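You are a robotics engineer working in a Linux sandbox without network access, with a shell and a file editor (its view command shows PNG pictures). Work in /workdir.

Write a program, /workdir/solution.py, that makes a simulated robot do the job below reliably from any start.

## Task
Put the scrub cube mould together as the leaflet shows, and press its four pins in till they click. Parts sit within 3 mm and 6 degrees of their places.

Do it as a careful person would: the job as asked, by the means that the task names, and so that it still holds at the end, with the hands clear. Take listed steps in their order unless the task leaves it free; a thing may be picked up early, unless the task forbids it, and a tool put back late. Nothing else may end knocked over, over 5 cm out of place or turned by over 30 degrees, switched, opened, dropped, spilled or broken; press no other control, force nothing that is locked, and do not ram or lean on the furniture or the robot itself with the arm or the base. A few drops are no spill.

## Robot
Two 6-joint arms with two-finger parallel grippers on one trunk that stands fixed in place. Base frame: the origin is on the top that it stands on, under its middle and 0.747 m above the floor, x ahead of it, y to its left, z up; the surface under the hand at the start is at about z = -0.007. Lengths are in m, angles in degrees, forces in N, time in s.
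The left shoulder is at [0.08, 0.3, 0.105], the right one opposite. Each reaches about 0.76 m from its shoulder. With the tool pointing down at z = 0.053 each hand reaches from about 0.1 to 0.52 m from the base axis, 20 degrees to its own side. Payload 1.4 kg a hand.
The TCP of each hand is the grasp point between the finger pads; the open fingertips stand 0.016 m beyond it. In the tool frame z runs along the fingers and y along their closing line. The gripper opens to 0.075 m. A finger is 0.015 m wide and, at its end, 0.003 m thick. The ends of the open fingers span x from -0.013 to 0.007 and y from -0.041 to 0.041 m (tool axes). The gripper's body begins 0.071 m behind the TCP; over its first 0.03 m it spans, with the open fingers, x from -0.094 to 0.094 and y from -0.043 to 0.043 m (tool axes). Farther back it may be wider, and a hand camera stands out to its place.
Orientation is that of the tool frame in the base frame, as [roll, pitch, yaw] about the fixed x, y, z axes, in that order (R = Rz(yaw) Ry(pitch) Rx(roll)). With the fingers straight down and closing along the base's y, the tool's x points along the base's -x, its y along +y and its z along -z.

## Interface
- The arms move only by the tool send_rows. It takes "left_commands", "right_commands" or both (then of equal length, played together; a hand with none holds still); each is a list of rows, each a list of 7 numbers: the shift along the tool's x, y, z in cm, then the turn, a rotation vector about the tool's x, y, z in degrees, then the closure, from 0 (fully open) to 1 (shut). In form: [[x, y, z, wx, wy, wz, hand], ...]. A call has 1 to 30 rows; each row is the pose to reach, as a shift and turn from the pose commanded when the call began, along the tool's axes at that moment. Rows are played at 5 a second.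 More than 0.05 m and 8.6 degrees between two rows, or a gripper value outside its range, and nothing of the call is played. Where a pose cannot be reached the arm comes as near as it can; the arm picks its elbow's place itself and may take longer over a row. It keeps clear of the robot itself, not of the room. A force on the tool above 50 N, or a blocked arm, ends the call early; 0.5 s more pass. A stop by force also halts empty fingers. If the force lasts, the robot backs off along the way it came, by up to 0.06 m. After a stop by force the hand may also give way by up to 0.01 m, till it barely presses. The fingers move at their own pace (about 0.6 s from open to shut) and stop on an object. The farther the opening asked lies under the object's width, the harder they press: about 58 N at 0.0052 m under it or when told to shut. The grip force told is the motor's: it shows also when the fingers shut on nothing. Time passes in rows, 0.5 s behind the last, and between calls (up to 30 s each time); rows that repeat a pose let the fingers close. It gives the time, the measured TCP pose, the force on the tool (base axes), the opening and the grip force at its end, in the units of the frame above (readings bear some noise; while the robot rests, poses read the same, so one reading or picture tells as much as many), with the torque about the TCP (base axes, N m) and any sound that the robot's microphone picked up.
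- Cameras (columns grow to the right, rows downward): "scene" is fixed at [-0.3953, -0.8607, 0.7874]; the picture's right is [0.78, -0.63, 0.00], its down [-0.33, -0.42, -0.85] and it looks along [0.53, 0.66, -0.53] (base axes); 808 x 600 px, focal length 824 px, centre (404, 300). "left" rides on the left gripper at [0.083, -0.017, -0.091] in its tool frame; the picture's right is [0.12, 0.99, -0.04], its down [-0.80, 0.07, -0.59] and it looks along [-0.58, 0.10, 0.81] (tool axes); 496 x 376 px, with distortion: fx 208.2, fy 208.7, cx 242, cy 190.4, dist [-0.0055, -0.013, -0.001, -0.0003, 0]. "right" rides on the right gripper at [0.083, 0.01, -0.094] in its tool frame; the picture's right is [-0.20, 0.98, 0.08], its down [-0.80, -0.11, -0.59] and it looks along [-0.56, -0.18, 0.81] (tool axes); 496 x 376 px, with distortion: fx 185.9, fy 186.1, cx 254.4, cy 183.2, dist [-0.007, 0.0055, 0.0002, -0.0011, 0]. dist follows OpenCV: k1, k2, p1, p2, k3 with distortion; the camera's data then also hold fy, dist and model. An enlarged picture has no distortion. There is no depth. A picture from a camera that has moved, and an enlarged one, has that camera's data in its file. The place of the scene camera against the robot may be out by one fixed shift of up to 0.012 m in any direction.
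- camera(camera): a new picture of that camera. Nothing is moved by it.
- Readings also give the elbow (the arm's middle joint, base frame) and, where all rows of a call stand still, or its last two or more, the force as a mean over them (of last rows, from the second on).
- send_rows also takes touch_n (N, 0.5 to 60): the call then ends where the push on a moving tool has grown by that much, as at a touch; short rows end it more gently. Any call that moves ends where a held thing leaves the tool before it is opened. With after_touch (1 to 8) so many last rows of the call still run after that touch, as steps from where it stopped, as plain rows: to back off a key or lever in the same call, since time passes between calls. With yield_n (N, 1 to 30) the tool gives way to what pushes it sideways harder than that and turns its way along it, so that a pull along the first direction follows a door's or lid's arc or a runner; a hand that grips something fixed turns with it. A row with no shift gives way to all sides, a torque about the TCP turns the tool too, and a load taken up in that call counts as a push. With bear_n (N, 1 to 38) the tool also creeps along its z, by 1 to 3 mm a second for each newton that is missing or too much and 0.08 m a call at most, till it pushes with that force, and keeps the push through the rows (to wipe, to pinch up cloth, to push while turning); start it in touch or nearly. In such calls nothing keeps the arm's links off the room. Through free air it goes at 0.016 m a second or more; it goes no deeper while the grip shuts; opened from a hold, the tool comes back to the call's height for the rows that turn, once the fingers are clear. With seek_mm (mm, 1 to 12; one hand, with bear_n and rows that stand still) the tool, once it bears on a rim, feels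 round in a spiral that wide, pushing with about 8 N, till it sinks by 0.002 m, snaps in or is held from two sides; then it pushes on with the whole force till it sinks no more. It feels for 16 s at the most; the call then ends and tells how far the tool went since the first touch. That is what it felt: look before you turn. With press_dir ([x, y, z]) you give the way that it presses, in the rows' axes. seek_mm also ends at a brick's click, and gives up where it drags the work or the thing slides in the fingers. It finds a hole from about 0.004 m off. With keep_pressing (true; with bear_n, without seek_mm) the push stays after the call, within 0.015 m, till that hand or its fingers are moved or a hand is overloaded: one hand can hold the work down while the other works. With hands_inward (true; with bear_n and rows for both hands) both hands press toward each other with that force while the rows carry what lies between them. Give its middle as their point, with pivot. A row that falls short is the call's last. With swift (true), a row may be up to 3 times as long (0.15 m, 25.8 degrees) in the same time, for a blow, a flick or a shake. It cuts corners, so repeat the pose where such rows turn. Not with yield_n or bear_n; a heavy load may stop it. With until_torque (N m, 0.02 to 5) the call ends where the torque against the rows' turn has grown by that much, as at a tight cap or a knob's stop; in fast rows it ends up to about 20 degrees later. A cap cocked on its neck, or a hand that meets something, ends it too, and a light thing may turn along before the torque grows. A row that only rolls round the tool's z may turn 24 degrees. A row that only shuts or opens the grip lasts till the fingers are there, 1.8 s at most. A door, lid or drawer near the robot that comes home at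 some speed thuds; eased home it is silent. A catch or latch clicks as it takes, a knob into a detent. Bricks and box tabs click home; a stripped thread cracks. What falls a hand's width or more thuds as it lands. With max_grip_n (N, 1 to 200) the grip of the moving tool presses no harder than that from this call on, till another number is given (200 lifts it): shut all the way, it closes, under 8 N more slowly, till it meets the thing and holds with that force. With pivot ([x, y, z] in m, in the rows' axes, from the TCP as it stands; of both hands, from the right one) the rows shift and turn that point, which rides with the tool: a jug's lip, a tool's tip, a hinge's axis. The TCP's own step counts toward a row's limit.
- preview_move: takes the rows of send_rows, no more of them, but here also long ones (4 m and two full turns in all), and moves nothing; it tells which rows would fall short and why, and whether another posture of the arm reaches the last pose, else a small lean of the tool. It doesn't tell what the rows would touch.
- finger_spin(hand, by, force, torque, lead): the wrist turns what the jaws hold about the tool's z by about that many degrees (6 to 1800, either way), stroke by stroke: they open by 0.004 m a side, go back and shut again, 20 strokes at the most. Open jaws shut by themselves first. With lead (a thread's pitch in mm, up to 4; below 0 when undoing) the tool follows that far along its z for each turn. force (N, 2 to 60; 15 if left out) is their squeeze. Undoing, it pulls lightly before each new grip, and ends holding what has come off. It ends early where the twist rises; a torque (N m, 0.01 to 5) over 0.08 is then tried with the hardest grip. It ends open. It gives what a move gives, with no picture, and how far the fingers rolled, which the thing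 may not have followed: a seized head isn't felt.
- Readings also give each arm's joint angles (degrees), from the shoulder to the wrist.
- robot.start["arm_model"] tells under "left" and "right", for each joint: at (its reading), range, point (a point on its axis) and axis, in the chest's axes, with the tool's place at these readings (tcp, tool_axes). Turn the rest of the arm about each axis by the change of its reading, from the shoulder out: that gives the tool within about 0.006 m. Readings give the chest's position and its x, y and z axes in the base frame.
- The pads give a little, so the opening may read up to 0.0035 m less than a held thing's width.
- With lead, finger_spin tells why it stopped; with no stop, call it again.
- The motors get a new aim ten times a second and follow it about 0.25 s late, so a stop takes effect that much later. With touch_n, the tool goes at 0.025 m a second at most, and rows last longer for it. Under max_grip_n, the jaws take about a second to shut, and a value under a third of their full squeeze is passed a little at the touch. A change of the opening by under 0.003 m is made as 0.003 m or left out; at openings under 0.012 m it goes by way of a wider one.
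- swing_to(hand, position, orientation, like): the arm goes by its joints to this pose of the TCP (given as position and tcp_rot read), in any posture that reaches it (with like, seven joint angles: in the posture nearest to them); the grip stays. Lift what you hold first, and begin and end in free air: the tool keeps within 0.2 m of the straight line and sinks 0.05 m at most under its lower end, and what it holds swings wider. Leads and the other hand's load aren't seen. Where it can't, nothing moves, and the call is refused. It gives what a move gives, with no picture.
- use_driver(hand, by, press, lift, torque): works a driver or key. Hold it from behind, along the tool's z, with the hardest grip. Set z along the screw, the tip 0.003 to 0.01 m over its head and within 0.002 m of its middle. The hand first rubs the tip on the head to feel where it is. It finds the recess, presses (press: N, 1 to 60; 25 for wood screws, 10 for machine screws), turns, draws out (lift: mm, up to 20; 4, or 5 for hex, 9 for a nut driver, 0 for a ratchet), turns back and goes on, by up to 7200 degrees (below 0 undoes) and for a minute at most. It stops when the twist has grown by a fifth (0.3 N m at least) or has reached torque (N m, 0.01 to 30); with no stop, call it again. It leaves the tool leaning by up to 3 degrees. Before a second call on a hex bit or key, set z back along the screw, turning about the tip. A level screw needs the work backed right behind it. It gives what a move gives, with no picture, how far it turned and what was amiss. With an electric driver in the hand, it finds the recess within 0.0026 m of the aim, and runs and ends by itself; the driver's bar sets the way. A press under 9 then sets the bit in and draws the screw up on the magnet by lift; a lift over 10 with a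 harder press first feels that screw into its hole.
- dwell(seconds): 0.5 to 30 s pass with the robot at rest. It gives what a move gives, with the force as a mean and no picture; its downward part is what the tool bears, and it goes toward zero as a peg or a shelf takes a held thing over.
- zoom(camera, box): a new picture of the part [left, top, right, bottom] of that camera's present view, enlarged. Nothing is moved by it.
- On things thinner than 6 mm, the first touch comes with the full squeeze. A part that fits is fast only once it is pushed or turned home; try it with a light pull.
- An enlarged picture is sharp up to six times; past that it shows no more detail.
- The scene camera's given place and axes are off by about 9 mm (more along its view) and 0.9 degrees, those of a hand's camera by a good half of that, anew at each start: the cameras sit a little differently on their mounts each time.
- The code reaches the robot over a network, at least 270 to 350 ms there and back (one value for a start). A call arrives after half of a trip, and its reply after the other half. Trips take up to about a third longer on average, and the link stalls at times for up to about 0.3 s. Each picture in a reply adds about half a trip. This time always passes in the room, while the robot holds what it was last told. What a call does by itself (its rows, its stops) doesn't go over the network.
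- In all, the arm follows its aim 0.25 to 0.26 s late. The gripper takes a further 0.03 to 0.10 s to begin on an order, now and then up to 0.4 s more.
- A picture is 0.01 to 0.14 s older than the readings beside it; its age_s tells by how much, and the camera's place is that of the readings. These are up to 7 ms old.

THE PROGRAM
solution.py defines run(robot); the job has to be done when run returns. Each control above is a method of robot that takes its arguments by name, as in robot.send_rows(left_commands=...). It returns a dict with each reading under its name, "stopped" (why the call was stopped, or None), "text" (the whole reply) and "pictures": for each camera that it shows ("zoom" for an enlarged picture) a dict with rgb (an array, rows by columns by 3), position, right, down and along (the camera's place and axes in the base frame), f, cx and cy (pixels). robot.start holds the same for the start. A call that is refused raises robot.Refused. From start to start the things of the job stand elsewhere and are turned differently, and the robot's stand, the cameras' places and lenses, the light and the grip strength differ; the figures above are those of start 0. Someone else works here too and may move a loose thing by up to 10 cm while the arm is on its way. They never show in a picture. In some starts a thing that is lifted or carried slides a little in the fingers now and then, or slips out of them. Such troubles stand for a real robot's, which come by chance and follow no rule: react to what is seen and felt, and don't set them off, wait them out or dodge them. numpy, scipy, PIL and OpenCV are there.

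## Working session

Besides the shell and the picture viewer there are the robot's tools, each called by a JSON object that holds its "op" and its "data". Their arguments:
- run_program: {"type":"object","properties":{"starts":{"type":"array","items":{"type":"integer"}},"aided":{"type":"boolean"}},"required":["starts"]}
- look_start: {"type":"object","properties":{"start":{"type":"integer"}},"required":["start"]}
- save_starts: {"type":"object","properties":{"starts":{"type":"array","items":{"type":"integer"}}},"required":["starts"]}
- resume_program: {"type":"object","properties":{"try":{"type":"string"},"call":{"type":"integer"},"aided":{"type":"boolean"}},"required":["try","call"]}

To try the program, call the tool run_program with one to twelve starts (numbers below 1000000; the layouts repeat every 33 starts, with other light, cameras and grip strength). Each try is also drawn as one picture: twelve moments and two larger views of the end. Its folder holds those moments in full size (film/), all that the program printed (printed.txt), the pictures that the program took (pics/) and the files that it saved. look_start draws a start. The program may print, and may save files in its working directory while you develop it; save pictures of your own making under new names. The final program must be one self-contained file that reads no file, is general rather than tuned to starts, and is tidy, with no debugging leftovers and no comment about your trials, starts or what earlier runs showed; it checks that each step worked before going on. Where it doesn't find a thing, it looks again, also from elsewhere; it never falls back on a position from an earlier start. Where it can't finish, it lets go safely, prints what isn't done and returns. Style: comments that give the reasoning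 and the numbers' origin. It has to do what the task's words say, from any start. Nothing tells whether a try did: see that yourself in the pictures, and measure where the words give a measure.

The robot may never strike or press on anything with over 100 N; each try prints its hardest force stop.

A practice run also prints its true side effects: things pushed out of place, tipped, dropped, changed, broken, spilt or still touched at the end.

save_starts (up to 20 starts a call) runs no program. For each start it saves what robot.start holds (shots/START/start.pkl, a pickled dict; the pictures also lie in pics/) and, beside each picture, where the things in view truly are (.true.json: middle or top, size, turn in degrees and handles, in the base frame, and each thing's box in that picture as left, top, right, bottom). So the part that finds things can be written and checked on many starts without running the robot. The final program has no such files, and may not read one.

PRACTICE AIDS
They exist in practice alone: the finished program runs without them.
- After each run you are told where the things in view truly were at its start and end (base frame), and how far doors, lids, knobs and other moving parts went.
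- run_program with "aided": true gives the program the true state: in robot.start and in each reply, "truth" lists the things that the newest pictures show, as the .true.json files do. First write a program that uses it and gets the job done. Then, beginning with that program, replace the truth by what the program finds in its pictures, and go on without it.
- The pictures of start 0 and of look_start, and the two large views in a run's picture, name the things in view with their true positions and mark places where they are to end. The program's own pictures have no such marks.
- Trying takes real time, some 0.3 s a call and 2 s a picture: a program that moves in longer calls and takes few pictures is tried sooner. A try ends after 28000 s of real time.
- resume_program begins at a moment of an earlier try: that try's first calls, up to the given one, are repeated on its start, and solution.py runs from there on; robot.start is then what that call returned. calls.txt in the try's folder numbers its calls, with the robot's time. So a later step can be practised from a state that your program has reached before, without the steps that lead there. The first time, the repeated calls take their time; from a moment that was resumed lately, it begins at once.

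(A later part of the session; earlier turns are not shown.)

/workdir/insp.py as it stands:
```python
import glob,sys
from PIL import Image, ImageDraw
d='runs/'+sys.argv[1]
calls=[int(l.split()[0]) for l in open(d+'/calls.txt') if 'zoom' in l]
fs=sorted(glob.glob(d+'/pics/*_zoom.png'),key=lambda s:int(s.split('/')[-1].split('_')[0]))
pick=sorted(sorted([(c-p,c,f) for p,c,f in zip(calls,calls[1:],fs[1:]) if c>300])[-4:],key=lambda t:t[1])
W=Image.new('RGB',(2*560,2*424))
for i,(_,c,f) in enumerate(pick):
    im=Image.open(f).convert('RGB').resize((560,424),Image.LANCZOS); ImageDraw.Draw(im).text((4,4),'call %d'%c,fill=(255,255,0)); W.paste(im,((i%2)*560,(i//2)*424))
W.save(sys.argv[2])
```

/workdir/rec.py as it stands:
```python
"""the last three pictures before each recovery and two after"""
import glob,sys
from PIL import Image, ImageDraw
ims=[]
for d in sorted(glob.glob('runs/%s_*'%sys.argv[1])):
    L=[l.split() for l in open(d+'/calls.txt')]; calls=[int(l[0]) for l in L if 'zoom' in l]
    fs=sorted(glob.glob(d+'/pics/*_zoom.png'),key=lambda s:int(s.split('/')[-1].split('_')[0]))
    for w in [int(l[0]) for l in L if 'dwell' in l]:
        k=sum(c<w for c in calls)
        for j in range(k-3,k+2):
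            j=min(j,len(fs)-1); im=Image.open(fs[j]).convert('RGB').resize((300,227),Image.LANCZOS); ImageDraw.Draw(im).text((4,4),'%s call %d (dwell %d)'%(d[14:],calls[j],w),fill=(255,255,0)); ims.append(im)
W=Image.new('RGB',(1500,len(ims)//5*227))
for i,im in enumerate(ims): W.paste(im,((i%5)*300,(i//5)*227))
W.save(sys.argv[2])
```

View /workdir/v/a.png

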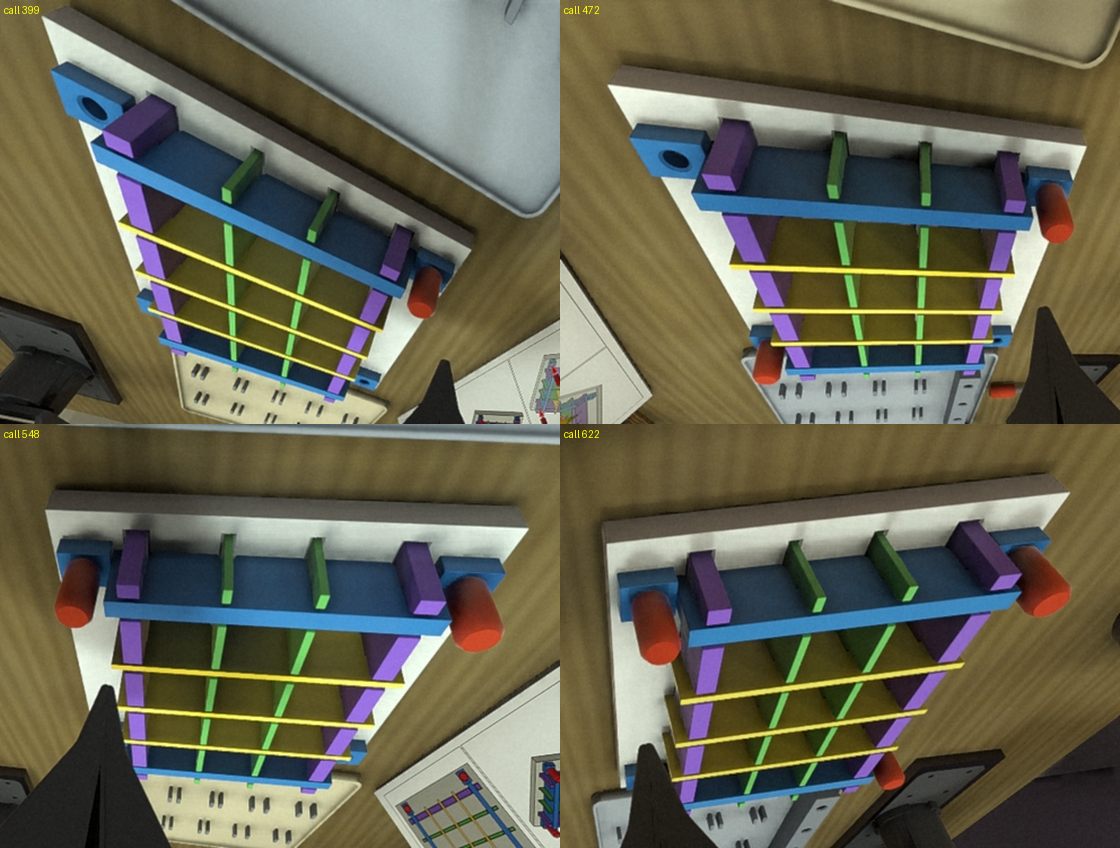

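View /workdir/v/b.png

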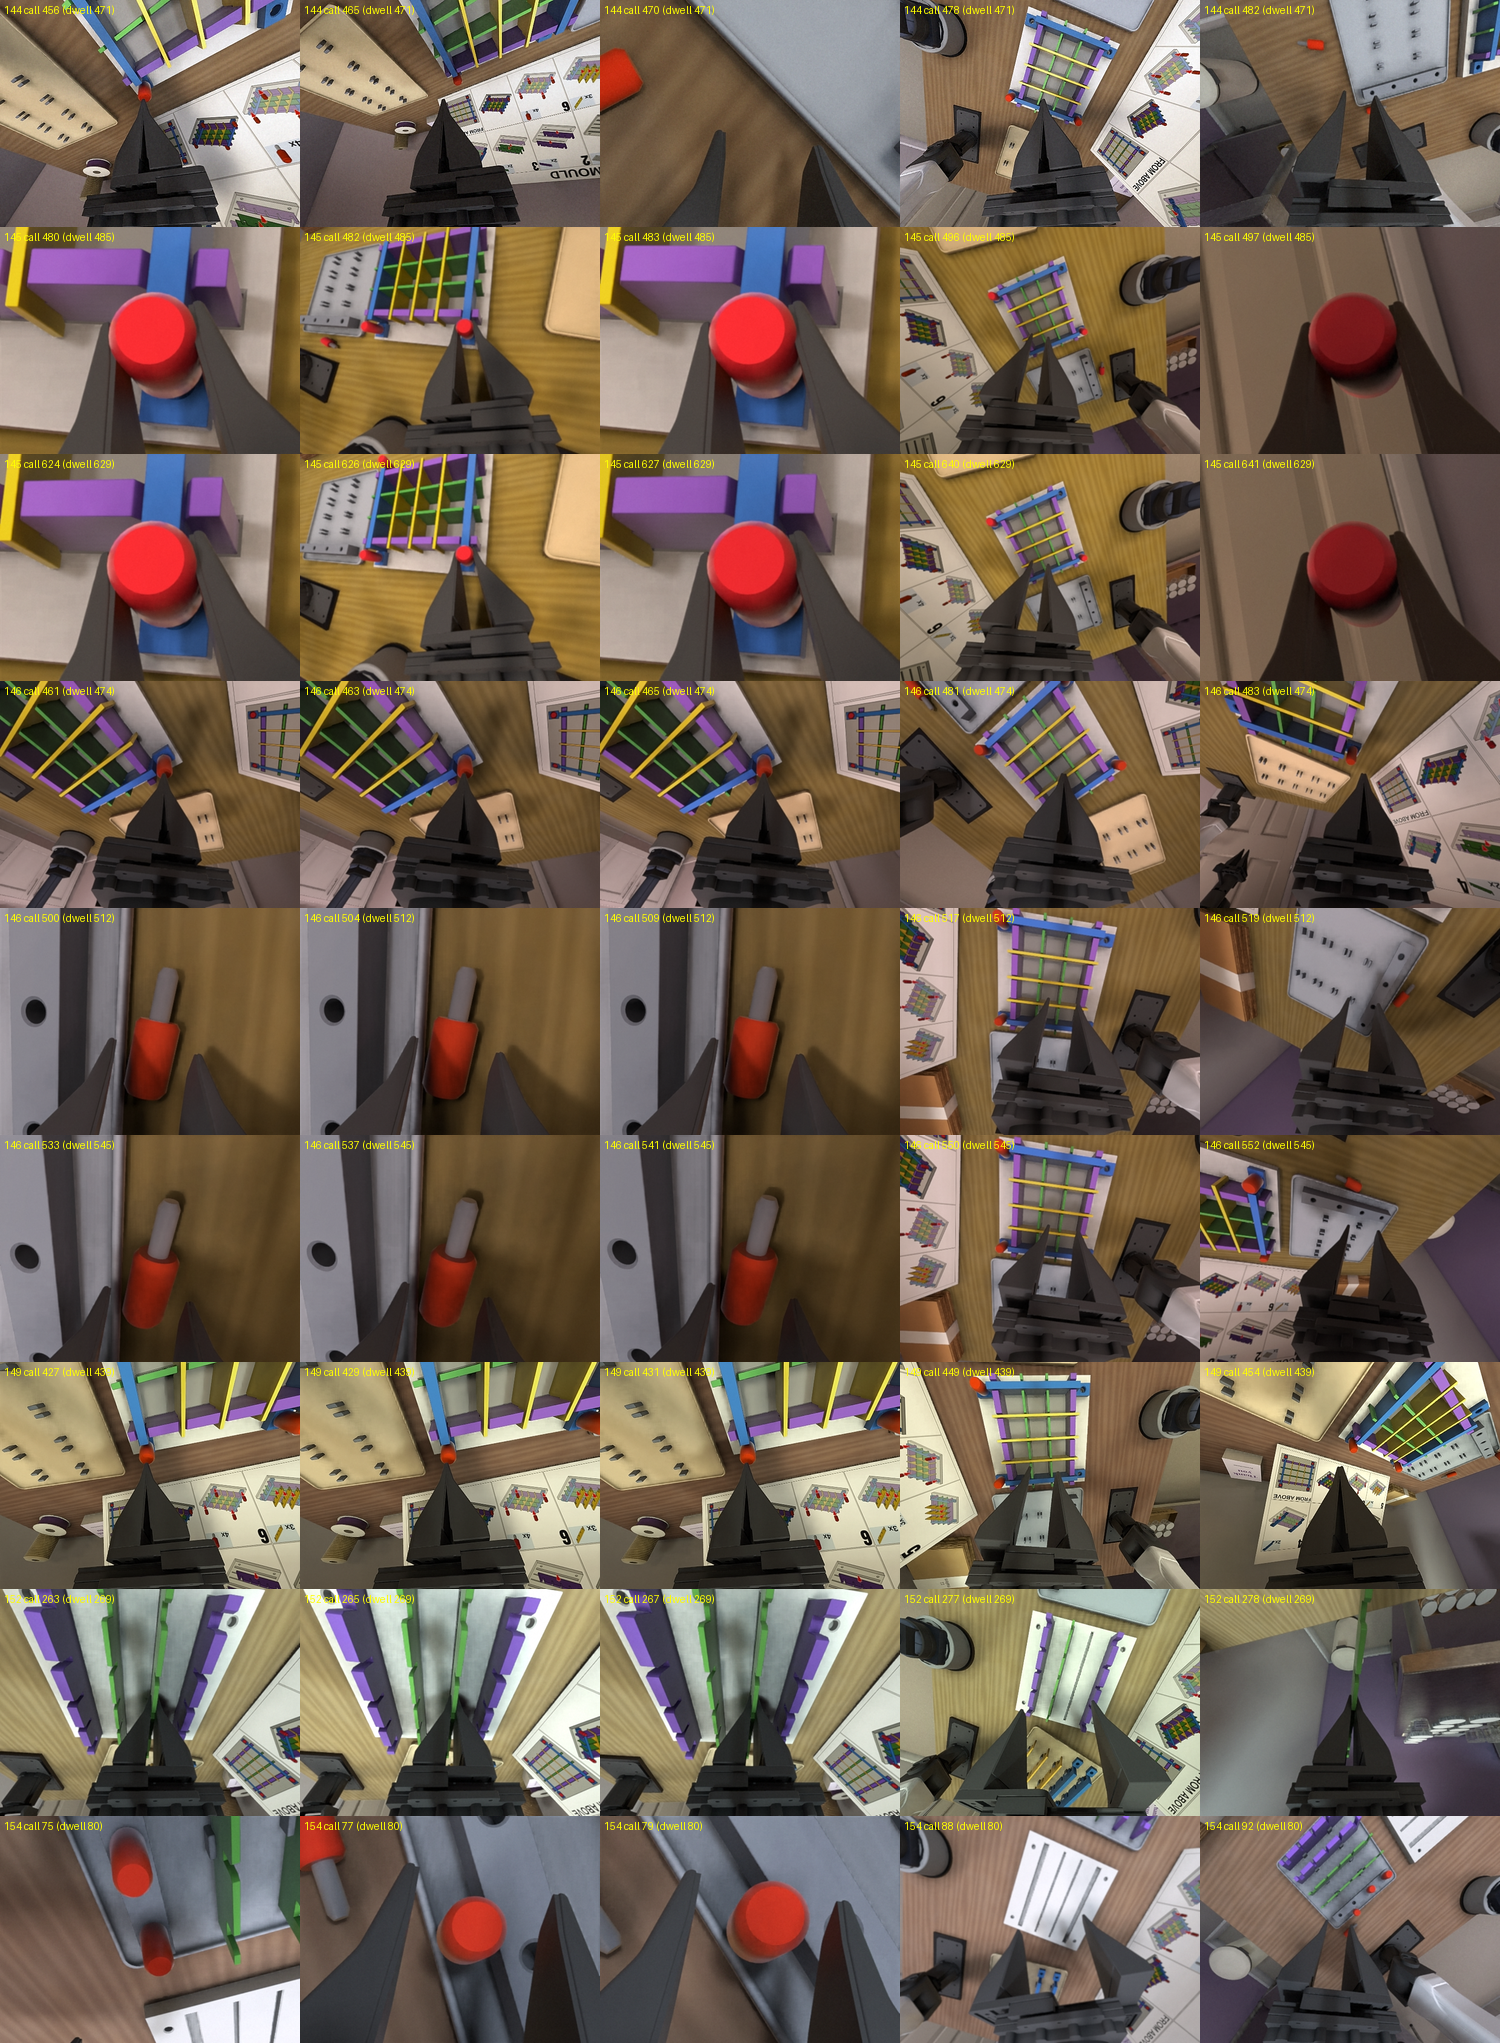

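{"op": "run_program", "data": {"starts": [155,156,157,158,159,160,161,162,163,164], "aided": false}}

```text
start 155: the program ran to its end; ended at 1635 s after 799 calls; force stops 1, the hardest at 50 N; side effects: none; picture: runs/035_start155/film.png
truly, at the start (base frame, m): side wall middle [0.364, 0.315, 0.023], turned -91.0 degrees; side wall middle [0.407, 0.314, 0.023], turned 89.0 degrees; long divider middle [0.278, 0.316, 0.023], turned -91.0 degrees; long divider middle [0.321, 0.315, 0.023], turned -91.0 degrees; end wall middle [0.353, -0.237, 0.018], turned 78.0 degrees; end wall middle [0.4, -0.248, 0.018], turned 78.0 degrees; cross divider middle [0.226, -0.209, 0.018], turned 78.0 degrees; cross divider middle [0.268, -0.218, 0.018], turned 78.0 degrees; cross divider middle [0.31, -0.228, 0.018], turned 78.0 degrees; locking pin middle [0.243, 0.468, 0.004], turned 176.0 degrees; locking pin middle [0.186, 0.422, 0.004], turned 169.0 degrees; locking pin middle [0.166, 0.307, 0.004], turned 123.0 degrees; locking pin middle [0.229, 0.242, 0.03], turned -91.0 degrees; mould side tray middle [0.318, 0.316, 0.01], turned -91.0 degrees; mould end tray middle [0.314, -0.229, 0.005], turned -102.0 degrees; card pack middle [0.629, -0.253, 0.011], turned -91.0 degrees
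truly, at the end (base frame, m): side wall middle [0.365, 0.06, 0.026], turned 89.0 degrees; side wall middle [0.24, 0.062, 0.026], turned -91.0 degrees; long divider middle [0.322, 0.06, 0.026], turned -91.0 degrees; long divider middle [0.283, 0.061, 0.026], turned -91.0 degrees; end wall middle [0.304, 0.143, 0.031], turned -1.0 degrees; end wall middle [0.302, -0.022, 0.031], turned -1.0 degrees; cross divider middle [0.303, 0.061, 0.031], turned -1.0 degrees; cross divider middle [0.303, 0.101, 0.031], turned -1.0 degrees; cross divider middle [0.302, 0.021, 0.031], turned -1.0 degrees; locking pin middle [0.213, -0.021, 0.03], turned 130.0 degrees; locking pin middle [0.389, -0.024, 0.03], turned -69.0 degrees; locking pin middle [0.216, 0.145, 0.03], turned 171.0 degrees; locking pin middle [0.392, 0.142, 0.03], turned -119.0 degrees; mould side tray middle [0.328, 0.313, 0.01], turned -93.0 degrees; mould end tray middle [0.314, -0.228, 0.005], turned -102.0 degrees
Done: the mould is together and its four pins are home.

start 156: the program ran to its end; ended at 1295 s after 613 calls; force stops 1, the hardest at 50 N; side effects: none; picture: runs/035_start156/film.png
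truly, at the start (base frame, m): side wall middle [0.346, 0.471, 0.028], turned -90.0 degrees; side wall middle [0.391, 0.471, 0.028], turned 89.0 degrees; long divider middle [0.256, 0.472, 0.028], turned -90.0 degrees; long divider middle [0.301, 0.471, 0.028], turned -90.0 degrees; end wall middle [0.321, -0.085, 0.023], turned 87.0 degrees; end wall middle [0.371, -0.088, 0.023], turned 87.0 degrees; cross divider middle [0.185, -0.079, 0.023], turned 87.0 degrees; cross divider middle [0.21, -0.095, 0.023], turned 81.0 degrees; cross divider middle [0.275, -0.083, 0.023], turned 87.0 degrees; locking pin middle [0.23, 0.487, 0.014], turned 1.0 degrees; locking pin middle [0.187, 0.5, 0.034], turned -102.0 degrees; locking pin middle [0.164, 0.466, 0.012], turned 153.0 degrees; locking pin middle [0.206, 0.393, 0.035], turned -90.0 degrees; mould side tray middle [0.298, 0.471, 0.014], turned -90.0 degrees; ribbon reel middle [0.552, -0.201, 0.013], turned -42.0 degrees; twine spool middle [0.647, -0.285, 0.044], turned -90.0 degrees
truly, at the end (base frame, m): side wall middle [0.219, 0.216, 0.031], turned 90.0 degrees; side wall middle [0.351, 0.216, 0.031], turned -90.0 degrees; long divider middle [0.264, 0.216, 0.031], turned 90.0 degrees; long divider middle [0.306, 0.216, 0.031], turned 90.0 degrees; end wall middle [0.286, 0.303, 0.037], turned -180.0 degrees; end wall middle [0.285, 0.129, 0.037], turned 180.0 degrees; cross divider middle [0.286, 0.174, 0.037], turned -180.0 degrees; cross divider middle [0.286, 0.258, 0.037], turned 180.0 degrees; cross divider middle [0.286, 0.216, 0.037], turned 180.0 degrees; locking pin middle [0.193, 0.13, 0.035], turned -43.0 degrees; locking pin middle [0.377, 0.303, 0.035], turned -140.0 degrees; locking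 pin middle [0.377, 0.129, 0.035], turned -148.0 degrees; locking pin middle [0.193, 0.304, 0.035], turned -38.0 degrees; mould side tray middle [0.298, 0.471, 0.014], turned -90.0 degrees; mould base middle [0.285, 0.216, 0.008], turned -90.0 degrees
Done: the mould is together and its four pins are home.

start 157: the program ran to its end; ended at 1260 s after 602 calls; force stops 0; side effects: none; picture: runs/035_start157/film.png
truly, at the start (base frame, m): side wall middle [0.373, 0.279, 0.019], turned -92.0 degrees; side wall middle [0.415, 0.277, 0.019], turned 88.0 degrees; long divider middle [0.289, 0.281, 0.019], turned -92.0 degrees; long divider middle [0.331, 0.28, 0.019], turned -92.0 degrees; end wall middle [0.321, -0.258, 0.014], turned 84.0 degrees; end wall middle [0.367, -0.263, 0.014], turned 84.0 degrees; cross divider middle [0.195, -0.244, 0.014], turned 84.0 degrees; cross divider middle [0.236, -0.249, 0.014], turned 70.0 degrees; cross divider middle [0.294, -0.236, 0.014], turned 80.0 degrees; locking pin middle [0.297, 0.402, 0.005], turned 126.0 degrees; locking pin middle [0.243, 0.308, 0.026], turned 142.0 degrees; locking pin middle [0.162, 0.251, 0.001], turned 50.0 degrees; locking pin middle [0.239, 0.21, 0.026], turned -92.0 degrees; mould side tray middle [0.328, 0.28, 0.006], turned -92.0 degrees; mould end tray middle [0.282, -0.254, 0.001], turned -96.0 degrees; ribbon reel middle [0.583, -0.411, 0.006], turned -107.0 degrees
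truly, at the end (base frame, m): side wall middle [0.368, 0.023, 0.022], turned -92.0 degrees; side wall middle [0.245, 0.028, 0.022], turned -92.0 degrees; long divider middle [0.326, 0.025, 0.022], turned 88.0 degrees; long divider middle [0.287, 0.027, 0.022], turned 88.0 degrees; end wall middle [0.31, 0.107, 0.027], turned -2.0 degrees; end wall middle [0.304, -0.055, 0.027], turned -2.0 degrees; cross divider middle [0.308, 0.065, 0.027], turned -2.0 degrees; cross divider middle [0.307, 0.026, 0.027], turned -2.0 degrees; cross divider middle [0.306, -0.013, 0.027], turned -2.0 degrees; locking pin middle [0.224, 0.11, 0.026], turned 157.0 degrees; locking pin middle [0.389, -0.058, 0.026], turned 179.0 degrees; locking pin middle [0.218, -0.052, 0.026], turned 146.0 degrees; locking pin middle [0.396, 0.104, 0.026], turned -41.0 degrees; mould side tray middle [0.328, 0.28, 0.006], turned -92.0 degrees; mould end tray middle [0.281, -0.254, 0.001], turned -96.0 degrees
Done: the mould is together and its four pins are home.

start 158: the program ran to its end; ended at 1398 s after 632 calls; force stops 0; side effects: none; picture: runs/035_start158/film.png
truly, at the start (base frame, m): side wall middle [0.355, 0.446, 0.029], turned -90.0 degrees; side wall middle [0.4, 0.446, 0.029], turned 90.0 degrees; long divider middle [0.265, 0.446, 0.029], turned -90.0 degrees; long divider middle [0.31, 0.446, 0.029], turned -90.0 degrees; end wall middle [0.344, -0.105, 0.024], turned 84.0 degrees; end wall middle [0.393, -0.11, 0.024], turned 84.0 degrees; cross divider middle [0.208, -0.09, 0.024], turned 84.0 degrees; cross divider middle [0.271, -0.078, 0.024], turned 85.0 degrees; cross divider middle [0.298, -0.1, 0.024], turned 84.0 degrees; locking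 pin middle [0.214, 0.525, 0.036], turned 30.0 degrees; locking pin middle [0.232, 0.481, 0.035], turned -116.0 degrees; locking pin middle [0.156, 0.432, 0.009], turned 139.0 degrees; locking pin middle [0.214, 0.368, 0.036], turned -90.0 degrees; ribbon reel middle [0.578, -0.235, 0.013], turned -143.0 degrees; mould side tray middle [0.306, 0.446, 0.015], turned -90.0 degrees; mould end tray middle [0.302, -0.1, 0.01], turned -96.0 degrees
truly, at the end (base frame, m): side wall middle [0.229, 0.192, 0.032], turned 90.0 degrees; side wall middle [0.36, 0.192, 0.032], turned -90.0 degrees; long divider middle [0.315, 0.192, 0.032], turned 90.0 degrees; long divider middle [0.274, 0.192, 0.032], turned 90.0 degrees; end wall middle [0.295, 0.278, 0.037], turned 180.0 degrees; end wall middle [0.294, 0.105, 0.037], turned 0.0 degrees; cross divider middle [0.295, 0.192, 0.037], turned 180.0 degrees; cross divider middle [0.295, 0.15, 0.037], turned 180.0 degrees; cross divider middle [0.295, 0.233, 0.037], turned 180.0 degrees; locking pin middle [0.386, 0.104, 0.036], turned 48.0 degrees; locking pin middle [0.202, 0.278, 0.036], turned -104.0 degrees; locking pin middle [0.202, 0.104, 0.036], turned 171.0 degrees; locking pin middle [0.386, 0.278, 0.036], turned -6.0 degrees; mould side tray middle [0.305, 0.446, 0.015], turned -90.0 degrees; mould base middle [0.294, 0.191, 0.009], turned -90.0 degrees
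Done: the mould is together and its four pins are home.

start 159: the program ran to its end; ended at 1682 s after 848 calls; force stops 0; side effects: none; picture: runs/035_start159/film.png
truly, at the start (base frame, m): side wall middle [0.359, 0.28, 0.029], turned -95.0 degrees; side wall middle [0.404, 0.276, 0.029], turned 85.0 degrees; long divider middle [0.269, 0.287, 0.029], turned -95.0 degrees; long divider middle [0.314, 0.283, 0.029], turned -95.0 degrees; end wall middle [0.296, -0.243, 0.024], turned 86.0 degrees; end wall middle [0.346, -0.246, 0.024], turned 86.0 degrees; cross divider middle [0.177, -0.239, 0.024], turned 87.0 degrees; cross divider middle [0.205, -0.237, 0.024], turned 86.0 degrees; cross divider middle [0.25, -0.24, 0.024], turned 86.0 degrees; locking pin middle [0.204, 0.365, 0.018], turned 8.0 degrees; locking pin middle [0.239, 0.322, 0.036], turned 178.0 degrees; locking pin middle [0.141, 0.304, 0.009], turned -8.0 degrees; locking pin middle [0.212, 0.213, 0.036], turned -95.0 degrees; mould side tray middle [0.311, 0.284, 0.015], turned -95.0 degrees; mould end tray middle [0.254, -0.24, 0.01], turned -94.0 degrees; card pack middle [0.604, -0.294, 0.016], turned -102.0 degrees
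truly, at the end (base frame, m): side wall middle [0.345, 0.023, 0.032], turned -96.0 degrees; side wall middle [0.214, 0.037, 0.032], turned -96.0 degrees; long divider middle [0.259, 0.032, 0.032], turned -96.0 degrees; long divider middle [0.3, 0.027, 0.032], turned 84.0 degrees; end wall middle [0.27, -0.057, 0.038], turned -6.0 degrees; end wall middle [0.289, 0.116, 0.038], turned -6.0 degrees; cross divider middle [0.284, 0.071, 0.038], turned -6.0 degrees; cross divider middle [0.28, 0.03, 0.038], turned -6.0 degrees; cross divider middle [0.275, -0.012, 0.038], turned -6.0 degrees; locking pin middle [0.197, 0.126, 0.036], turned 139.0 degrees; locking pin middle [0.178, -0.047, 0.036], turned 7.0 degrees; locking pin middle [0.38, 0.106, 0.036], turned -89.0 degrees; locking pin middle [0.362, -0.067, 0.036], turned -21.0 degrees; mould side tray middle [0.314, 0.299, 0.015], turned -100.0 degrees; mould end tray middle [0.253, -0.24, 0.01], turned -94.0 degrees
Done: the mould is together and its four pins are home.

start 160: the program ran to its end; ended at 1240 s after 592 calls; force stops 0; side effects: none; picture: runs/035_start160/film.png
truly, at the start (base frame, m): side wall middle [0.378, 0.262, 0.024], turned -94.0 degrees; side wall middle [0.418, 0.259, 0.024], turned 86.0 degrees; long divider middle [0.296, 0.268, 0.024], turned -94.0 degrees; long divider middle [0.337, 0.265, 0.024], turned -94.0 degrees; end wall middle [0.338, -0.256, 0.019], turned 83.0 degrees; end wall middle [0.383, -0.261, 0.019], turned 83.0 degrees; cross divider middle [0.23, -0.241, 0.019], turned 87.0 degrees; cross divider middle [0.256, -0.246, 0.019], turned 83.0 degrees; cross divider middle [0.284, -0.244, 0.019], turned 83.0 degrees; locking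 pin middle [0.261, 0.369, 0.011], turned -94.0 degrees; locking pin middle [0.253, 0.295, 0.03], turned -121.0 degrees; locking pin middle [0.282, 0.241, 0.01], turned -5.0 degrees; locking pin middle [0.246, 0.2, 0.03], turned -94.0 degrees; mould side tray middle [0.334, 0.265, 0.011], turned -94.0 degrees; mould end tray middle [0.3, -0.252, 0.006], turned -97.0 degrees; ribbon reel middle [0.565, -0.412, 0.011], turned -75.0 degrees
truly, at the end (base frame, m): side wall middle [0.364, 0.007, 0.026], turned -93.0 degrees; side wall middle [0.245, 0.014, 0.026], turned -93.0 degrees; long divider middle [0.323, 0.01, 0.026], turned -93.0 degrees; long divider middle [0.285, 0.012, 0.026], turned -93.0 degrees; end wall middle [0.309, 0.089, 0.031], turned -3.0 degrees; end wall middle [0.299, -0.067, 0.031], turned -3.0 degrees; cross divider middle [0.306, 0.049, 0.031], turned -3.0 degrees; cross divider middle [0.302, -0.027, 0.031], turned -3.0 degrees; cross divider middle [0.304, 0.011, 0.031], turned -3.0 degrees; locking pin middle [0.225, 0.094, 0.03], turned -159.0 degrees; locking pin middle [0.383, -0.073, 0.03], turned 136.0 degrees; locking pin middle [0.216, -0.063, 0.03], turned -179.0 degrees; locking pin middle [0.392, 0.084, 0.03], turned -107.0 degrees; mould side tray middle [0.335, 0.264, 0.011], turned -95.0 degrees; mould end tray middle [0.299, -0.251, 0.006], turned -97.0 degrees
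Done: the mould is together and its four pins are home.

start 161: the program ran to its end; ended at 1279 s after 604 calls; force stops 0; side effects: none; picture: runs/035_start161/film.png
truly, at the start (base frame, m): side wall middle [0.361, 0.369, 0.024], turned -95.0 degrees; side wall middle [0.402, 0.365, 0.024], turned 85.0 degrees; long divider middle [0.279, 0.375, 0.024], turned -95.0 degrees; long divider middle [0.32, 0.372, 0.024], turned -95.0 degrees; end wall middle [0.308, -0.174, 0.019], turned 84.0 degrees; end wall middle [0.353, -0.178, 0.019], turned 84.0 degrees; cross divider middle [0.198, -0.159, 0.019], turned 78.0 degrees; cross divider middle [0.225, -0.165, 0.019], turned 84.0 degrees; cross divider middle [0.276, -0.152, 0.019], turned 85.0 degrees; locking pin middle [0.268, 0.435, 0.011], turned 69.0 degrees; locking pin middle [0.212, 0.452, 0.017], turned 52.0 degrees; locking pin middle [0.251, 0.355, 0.011], turned 74.0 degrees; locking pin middle [0.228, 0.308, 0.03], turned -95.0 degrees; mould side tray middle [0.317, 0.372, 0.011], turned -95.0 degrees; ribbon reel middle [0.546, -0.297, 0.013], turned -107.0 degrees; mould end tray middle [0.27, -0.17, 0.007], turned -96.0 degrees
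truly, at the end (base frame, m): side wall middle [0.344, 0.114, 0.027], turned 85.0 degrees; side wall middle [0.224, 0.124, 0.027], turned -95.0 degrees; long divider middle [0.303, 0.117, 0.027], turned 85.0 degrees; long divider middle [0.265, 0.12, 0.027], turned 85.0 degrees; end wall middle [0.292, 0.197, 0.032], turned 175.0 degrees; end wall middle [0.278, 0.04, 0.032], turned -5.0 degrees; cross divider middle [0.288, 0.157, 0.032], turned 175.0 degrees; cross divider middle [0.284, 0.119, 0.032], turned -5.0 degrees; cross divider middle [0.281, 0.081, 0.032], turned -5.0 degrees; locking pin middle [0.208, 0.205, 0.03], turned -169.0 degrees; locking pin middle [0.361, 0.032, 0.03], turned 180.0 degrees; locking pin middle [0.375, 0.19, 0.03], turned -168.0 degrees; mould side tray middle [0.317, 0.372, 0.011], turned -95.0 degrees; mould end tray middle [0.268, -0.17, 0.007], turned -96.0 degrees
Done: the mould is together and its four pins are home.

start 162: the program ran to its end; ended at 1349 s after 658 calls; force stops 0; side effects: none; picture: runs/035_start162/film.png
truly, at the start (base frame, m): side wall middle [0.301, 0.483, 0.018], turned -84.0 degrees; side wall middle [0.343, 0.487, 0.018], turned 96.0 degrees; long divider middle [0.215, 0.474, 0.018], turned -84.0 degrees; long divider middle [0.258, 0.479, 0.018], turned -84.0 degrees; end wall middle [0.346, -0.053, 0.013], turned 97.0 degrees; end wall middle [0.394, -0.047, 0.013], turned 97.0 degrees; cross divider middle [0.218, -0.068, 0.013], turned 97.0 degrees; cross divider middle [0.276, -0.059, 0.013], turned 93.0 degrees; cross divider middle [0.303, -0.058, 0.013], turned 97.0 degrees; locking pin middle [0.143, 0.538, 0.024], turned -48.0 degrees; locking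 pin middle [0.175, 0.612, -0.001], turned 89.0 degrees; locking pin middle [0.106, 0.469, -0.001], turned 143.0 degrees; locking pin middle [0.175, 0.395, 0.024], turned -84.0 degrees; mould side tray middle [0.255, 0.478, 0.005], turned -84.0 degrees; ribbon reel middle [0.615, -0.162, 0.004], turned -58.0 degrees; mould end tray middle [0.307, -0.057, 0.0], turned -83.0 degrees
truly, at the end (base frame, m): side wall middle [0.207, 0.218, 0.021], turned 96.0 degrees; side wall middle [0.332, 0.23, 0.021], turned -84.0 degrees; long divider middle [0.25, 0.222, 0.021], turned 96.0 degrees; long divider middle [0.289, 0.226, 0.021], turned 96.0 degrees; end wall middle [0.261, 0.306, 0.026], turned -174.0 degrees; end wall middle [0.278, 0.141, 0.026], turned -174.0 degrees; cross divider middle [0.265, 0.263, 0.026], turned -174.0 degrees; cross divider middle [0.274, 0.184, 0.026], turned -175.0 degrees; cross divider middle [0.269, 0.224, 0.026], turned -175.0 degrees; locking pin middle [0.365, 0.15, 0.025], turned -51.0 degrees; locking pin middle [0.19, 0.132, 0.025], turned -135.0 degrees; locking pin middle [0.348, 0.315, 0.025], turned 68.0 degrees; locking pin middle [0.174, 0.297, 0.025], turned -21.0 degrees; mould side tray middle [0.255, 0.478, 0.005], turned -84.0 degrees; mould base middle [0.269, 0.224, -0.001], turned -84.0 degrees
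Done: the mould is together and its four pins are home.

start 163: the program ran to its end; ended at 1572 s after 695 calls; force stops 0; side effects: none; picture: runs/035_start163/film.png
truly, at the start (base frame, m): side wall middle [0.351, 0.237, 0.018], turned -93.0 degrees; side wall middle [0.392, 0.235, 0.018], turned 87.0 degrees; long divider middle [0.268, 0.241, 0.018], turned -93.0 degrees; long divider middle [0.309, 0.239, 0.018], turned -93.0 degrees; end wall middle [0.328, -0.281, 0.013], turned 82.0 degrees; end wall middle [0.374, -0.288, 0.013], turned 82.0 degrees; cross divider middle [0.205, -0.263, 0.013], turned 82.0 degrees; cross divider middle [0.246, -0.269, 0.013], turned 82.0 degrees; cross divider middle [0.286, -0.275, 0.013], turned 82.0 degrees; locking pin middle [0.199, 0.405, 0.0], turned -87.0 degrees; locking pin middle [0.262, 0.381, 0.0], turned 93.0 degrees; locking pin middle [0.185, 0.262, 0.003], turned -161.0 degrees; locking pin middle [0.218, 0.172, 0.024], turned -93.0 degrees; mould end tray middle [0.29, -0.275, 0.0], turned -98.0 degrees; mould side tray middle [0.306, 0.239, 0.005], turned -93.0 degrees; card pack middle [0.588, -0.308, 0.007], turned -59.0 degrees
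truly, at the end (base frame, m): side wall middle [0.222, -0.013, 0.021], turned 87.0 degrees; side wall middle [0.343, -0.019, 0.021], turned -93.0 degrees; long divider middle [0.302, -0.017, 0.021], turned -93.0 degrees; long divider middle [0.264, -0.015, 0.021], turned -93.0 degrees; end wall middle [0.287, 0.063, 0.026], turned -3.0 degrees; end wall middle [0.279, -0.096, 0.026], turned 177.0 degrees; cross divider middle [0.283, -0.016, 0.026], turned -3.0 degrees; cross divider middle [0.285, 0.023, 0.026], turned -3.0 degrees; cross divider middle [0.281, -0.054, 0.026], turned -3.0 degrees; locking pin middle [0.194, -0.091, 0.024], turned 163.0 degrees; locking pin middle [0.202, 0.068, 0.024], turned -146.0 degrees; locking pin middle [0.371, 0.059, 0.024], turned -4.0 degrees; locking pin middle [0.363, -0.1, 0.024], turned -153.0 degrees; mould end tray middle [0.291, -0.275, 0.0], turned -98.0 degrees; mould side tray middle [0.305, 0.237, 0.005], turned -93.0 degrees
Done: the mould is together and its four pins are home.

start 164: the program ran to its end; ended at 1278 s after 604 calls; force stops 0; side effects: none; picture: runs/035_start164/film.png
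truly, at the start (base frame, m): side wall middle [0.366, 0.346, 0.024], turned -94.0 degrees; side wall middle [0.406, 0.343, 0.024], turned 86.0 degrees; long divider middle [0.284, 0.352, 0.024], turned -94.0 degrees; long divider middle [0.325, 0.349, 0.024], turned -94.0 degrees; end wall middle [0.312, -0.185, 0.019], turned 85.0 degrees; end wall middle [0.357, -0.189, 0.019], turned 85.0 degrees; cross divider middle [0.188, -0.175, 0.019], turned 85.0 degrees; cross divider middle [0.229, -0.178, 0.019], turned 85.0 degrees; cross divider middle [0.255, -0.174, 0.019], turned 80.0 degrees; locking pin middle [0.323, 0.469, 0.009], turned 48.0 degrees; locking pin middle [0.25, 0.459, 0.016], turned -112.0 degrees; locking pin middle [0.205, 0.373, 0.01], turned 172.0 degrees; locking pin middle [0.233, 0.285, 0.03], turned -94.0 degrees; mould side tray middle [0.322, 0.349, 0.011], turned -94.0 degrees; ribbon reel middle [0.557, -0.36, 0.012], turned -87.0 degrees; mould end tray middle [0.274, -0.182, 0.006], turned -95.0 degrees
truly, at the end (base frame, m): side wall middle [0.231, 0.101, 0.027], turned 86.0 degrees; side wall middle [0.351, 0.091, 0.027], turned -94.0 degrees; long divider middle [0.31, 0.094, 0.027], turned -94.0 degrees; long divider middle [0.272, 0.097, 0.027], turned 86.0 degrees; end wall middle [0.298, 0.175, 0.032], turned 175.0 degrees; end wall middle [0.285, 0.017, 0.032], turned -4.0 degrees; cross divider middle [0.294, 0.134, 0.032], turned 175.0 degrees; cross divider middle [0.288, 0.058, 0.032], turned -5.0 degrees; cross divider middle [0.291, 0.096, 0.032], turned -5.0 degrees; locking pin middle [0.214, 0.181, 0.03], turned -109.0 degrees; locking pin middle [0.201, 0.024, 0.03], turned -169.0 degrees; locking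 pin middle [0.368, 0.011, 0.03], turned 165.0 degrees; locking pin middle [0.381, 0.168, 0.03], turned -28.0 degrees; mould side tray middle [0.322, 0.349, 0.011], turned -94.0 degrees; mould end tray middle [0.275, -0.182, 0.006], turned -95.0 degrees
Done: the mould is together and its four pins are home.
```

```bash
cd /workdir && cmp solution.py final_v1.py && echo same && wc -l solution.py && ls runs | tail -15 && for d in runs/035_*; do echo $d $(grep -c dwell $d/calls.txt) $(wc -l < $d/calls.txt); done; python3 insp.py 035_start161 v/a.png; python3 rec.py 035 v/b.png
```

```text
same
2358 solution.py
034_start150
034_start151
034_start152
034_start153
034_start154
035_start155
035_start156
035_start157
035_start158
035_start159
035_start160
035_start161
035_start162
035_start163
035_start164
runs/035_start155 2 799
runs/035_start156 1 613
runs/035_start157 0 602
runs/035_start158 2 632
runs/035_start159 2 848
runs/035_start160 0 592
runs/035_start161 0 604
runs/035_start162 0 658
runs/035_start163 2 695
runs/035_start164 0 604
```

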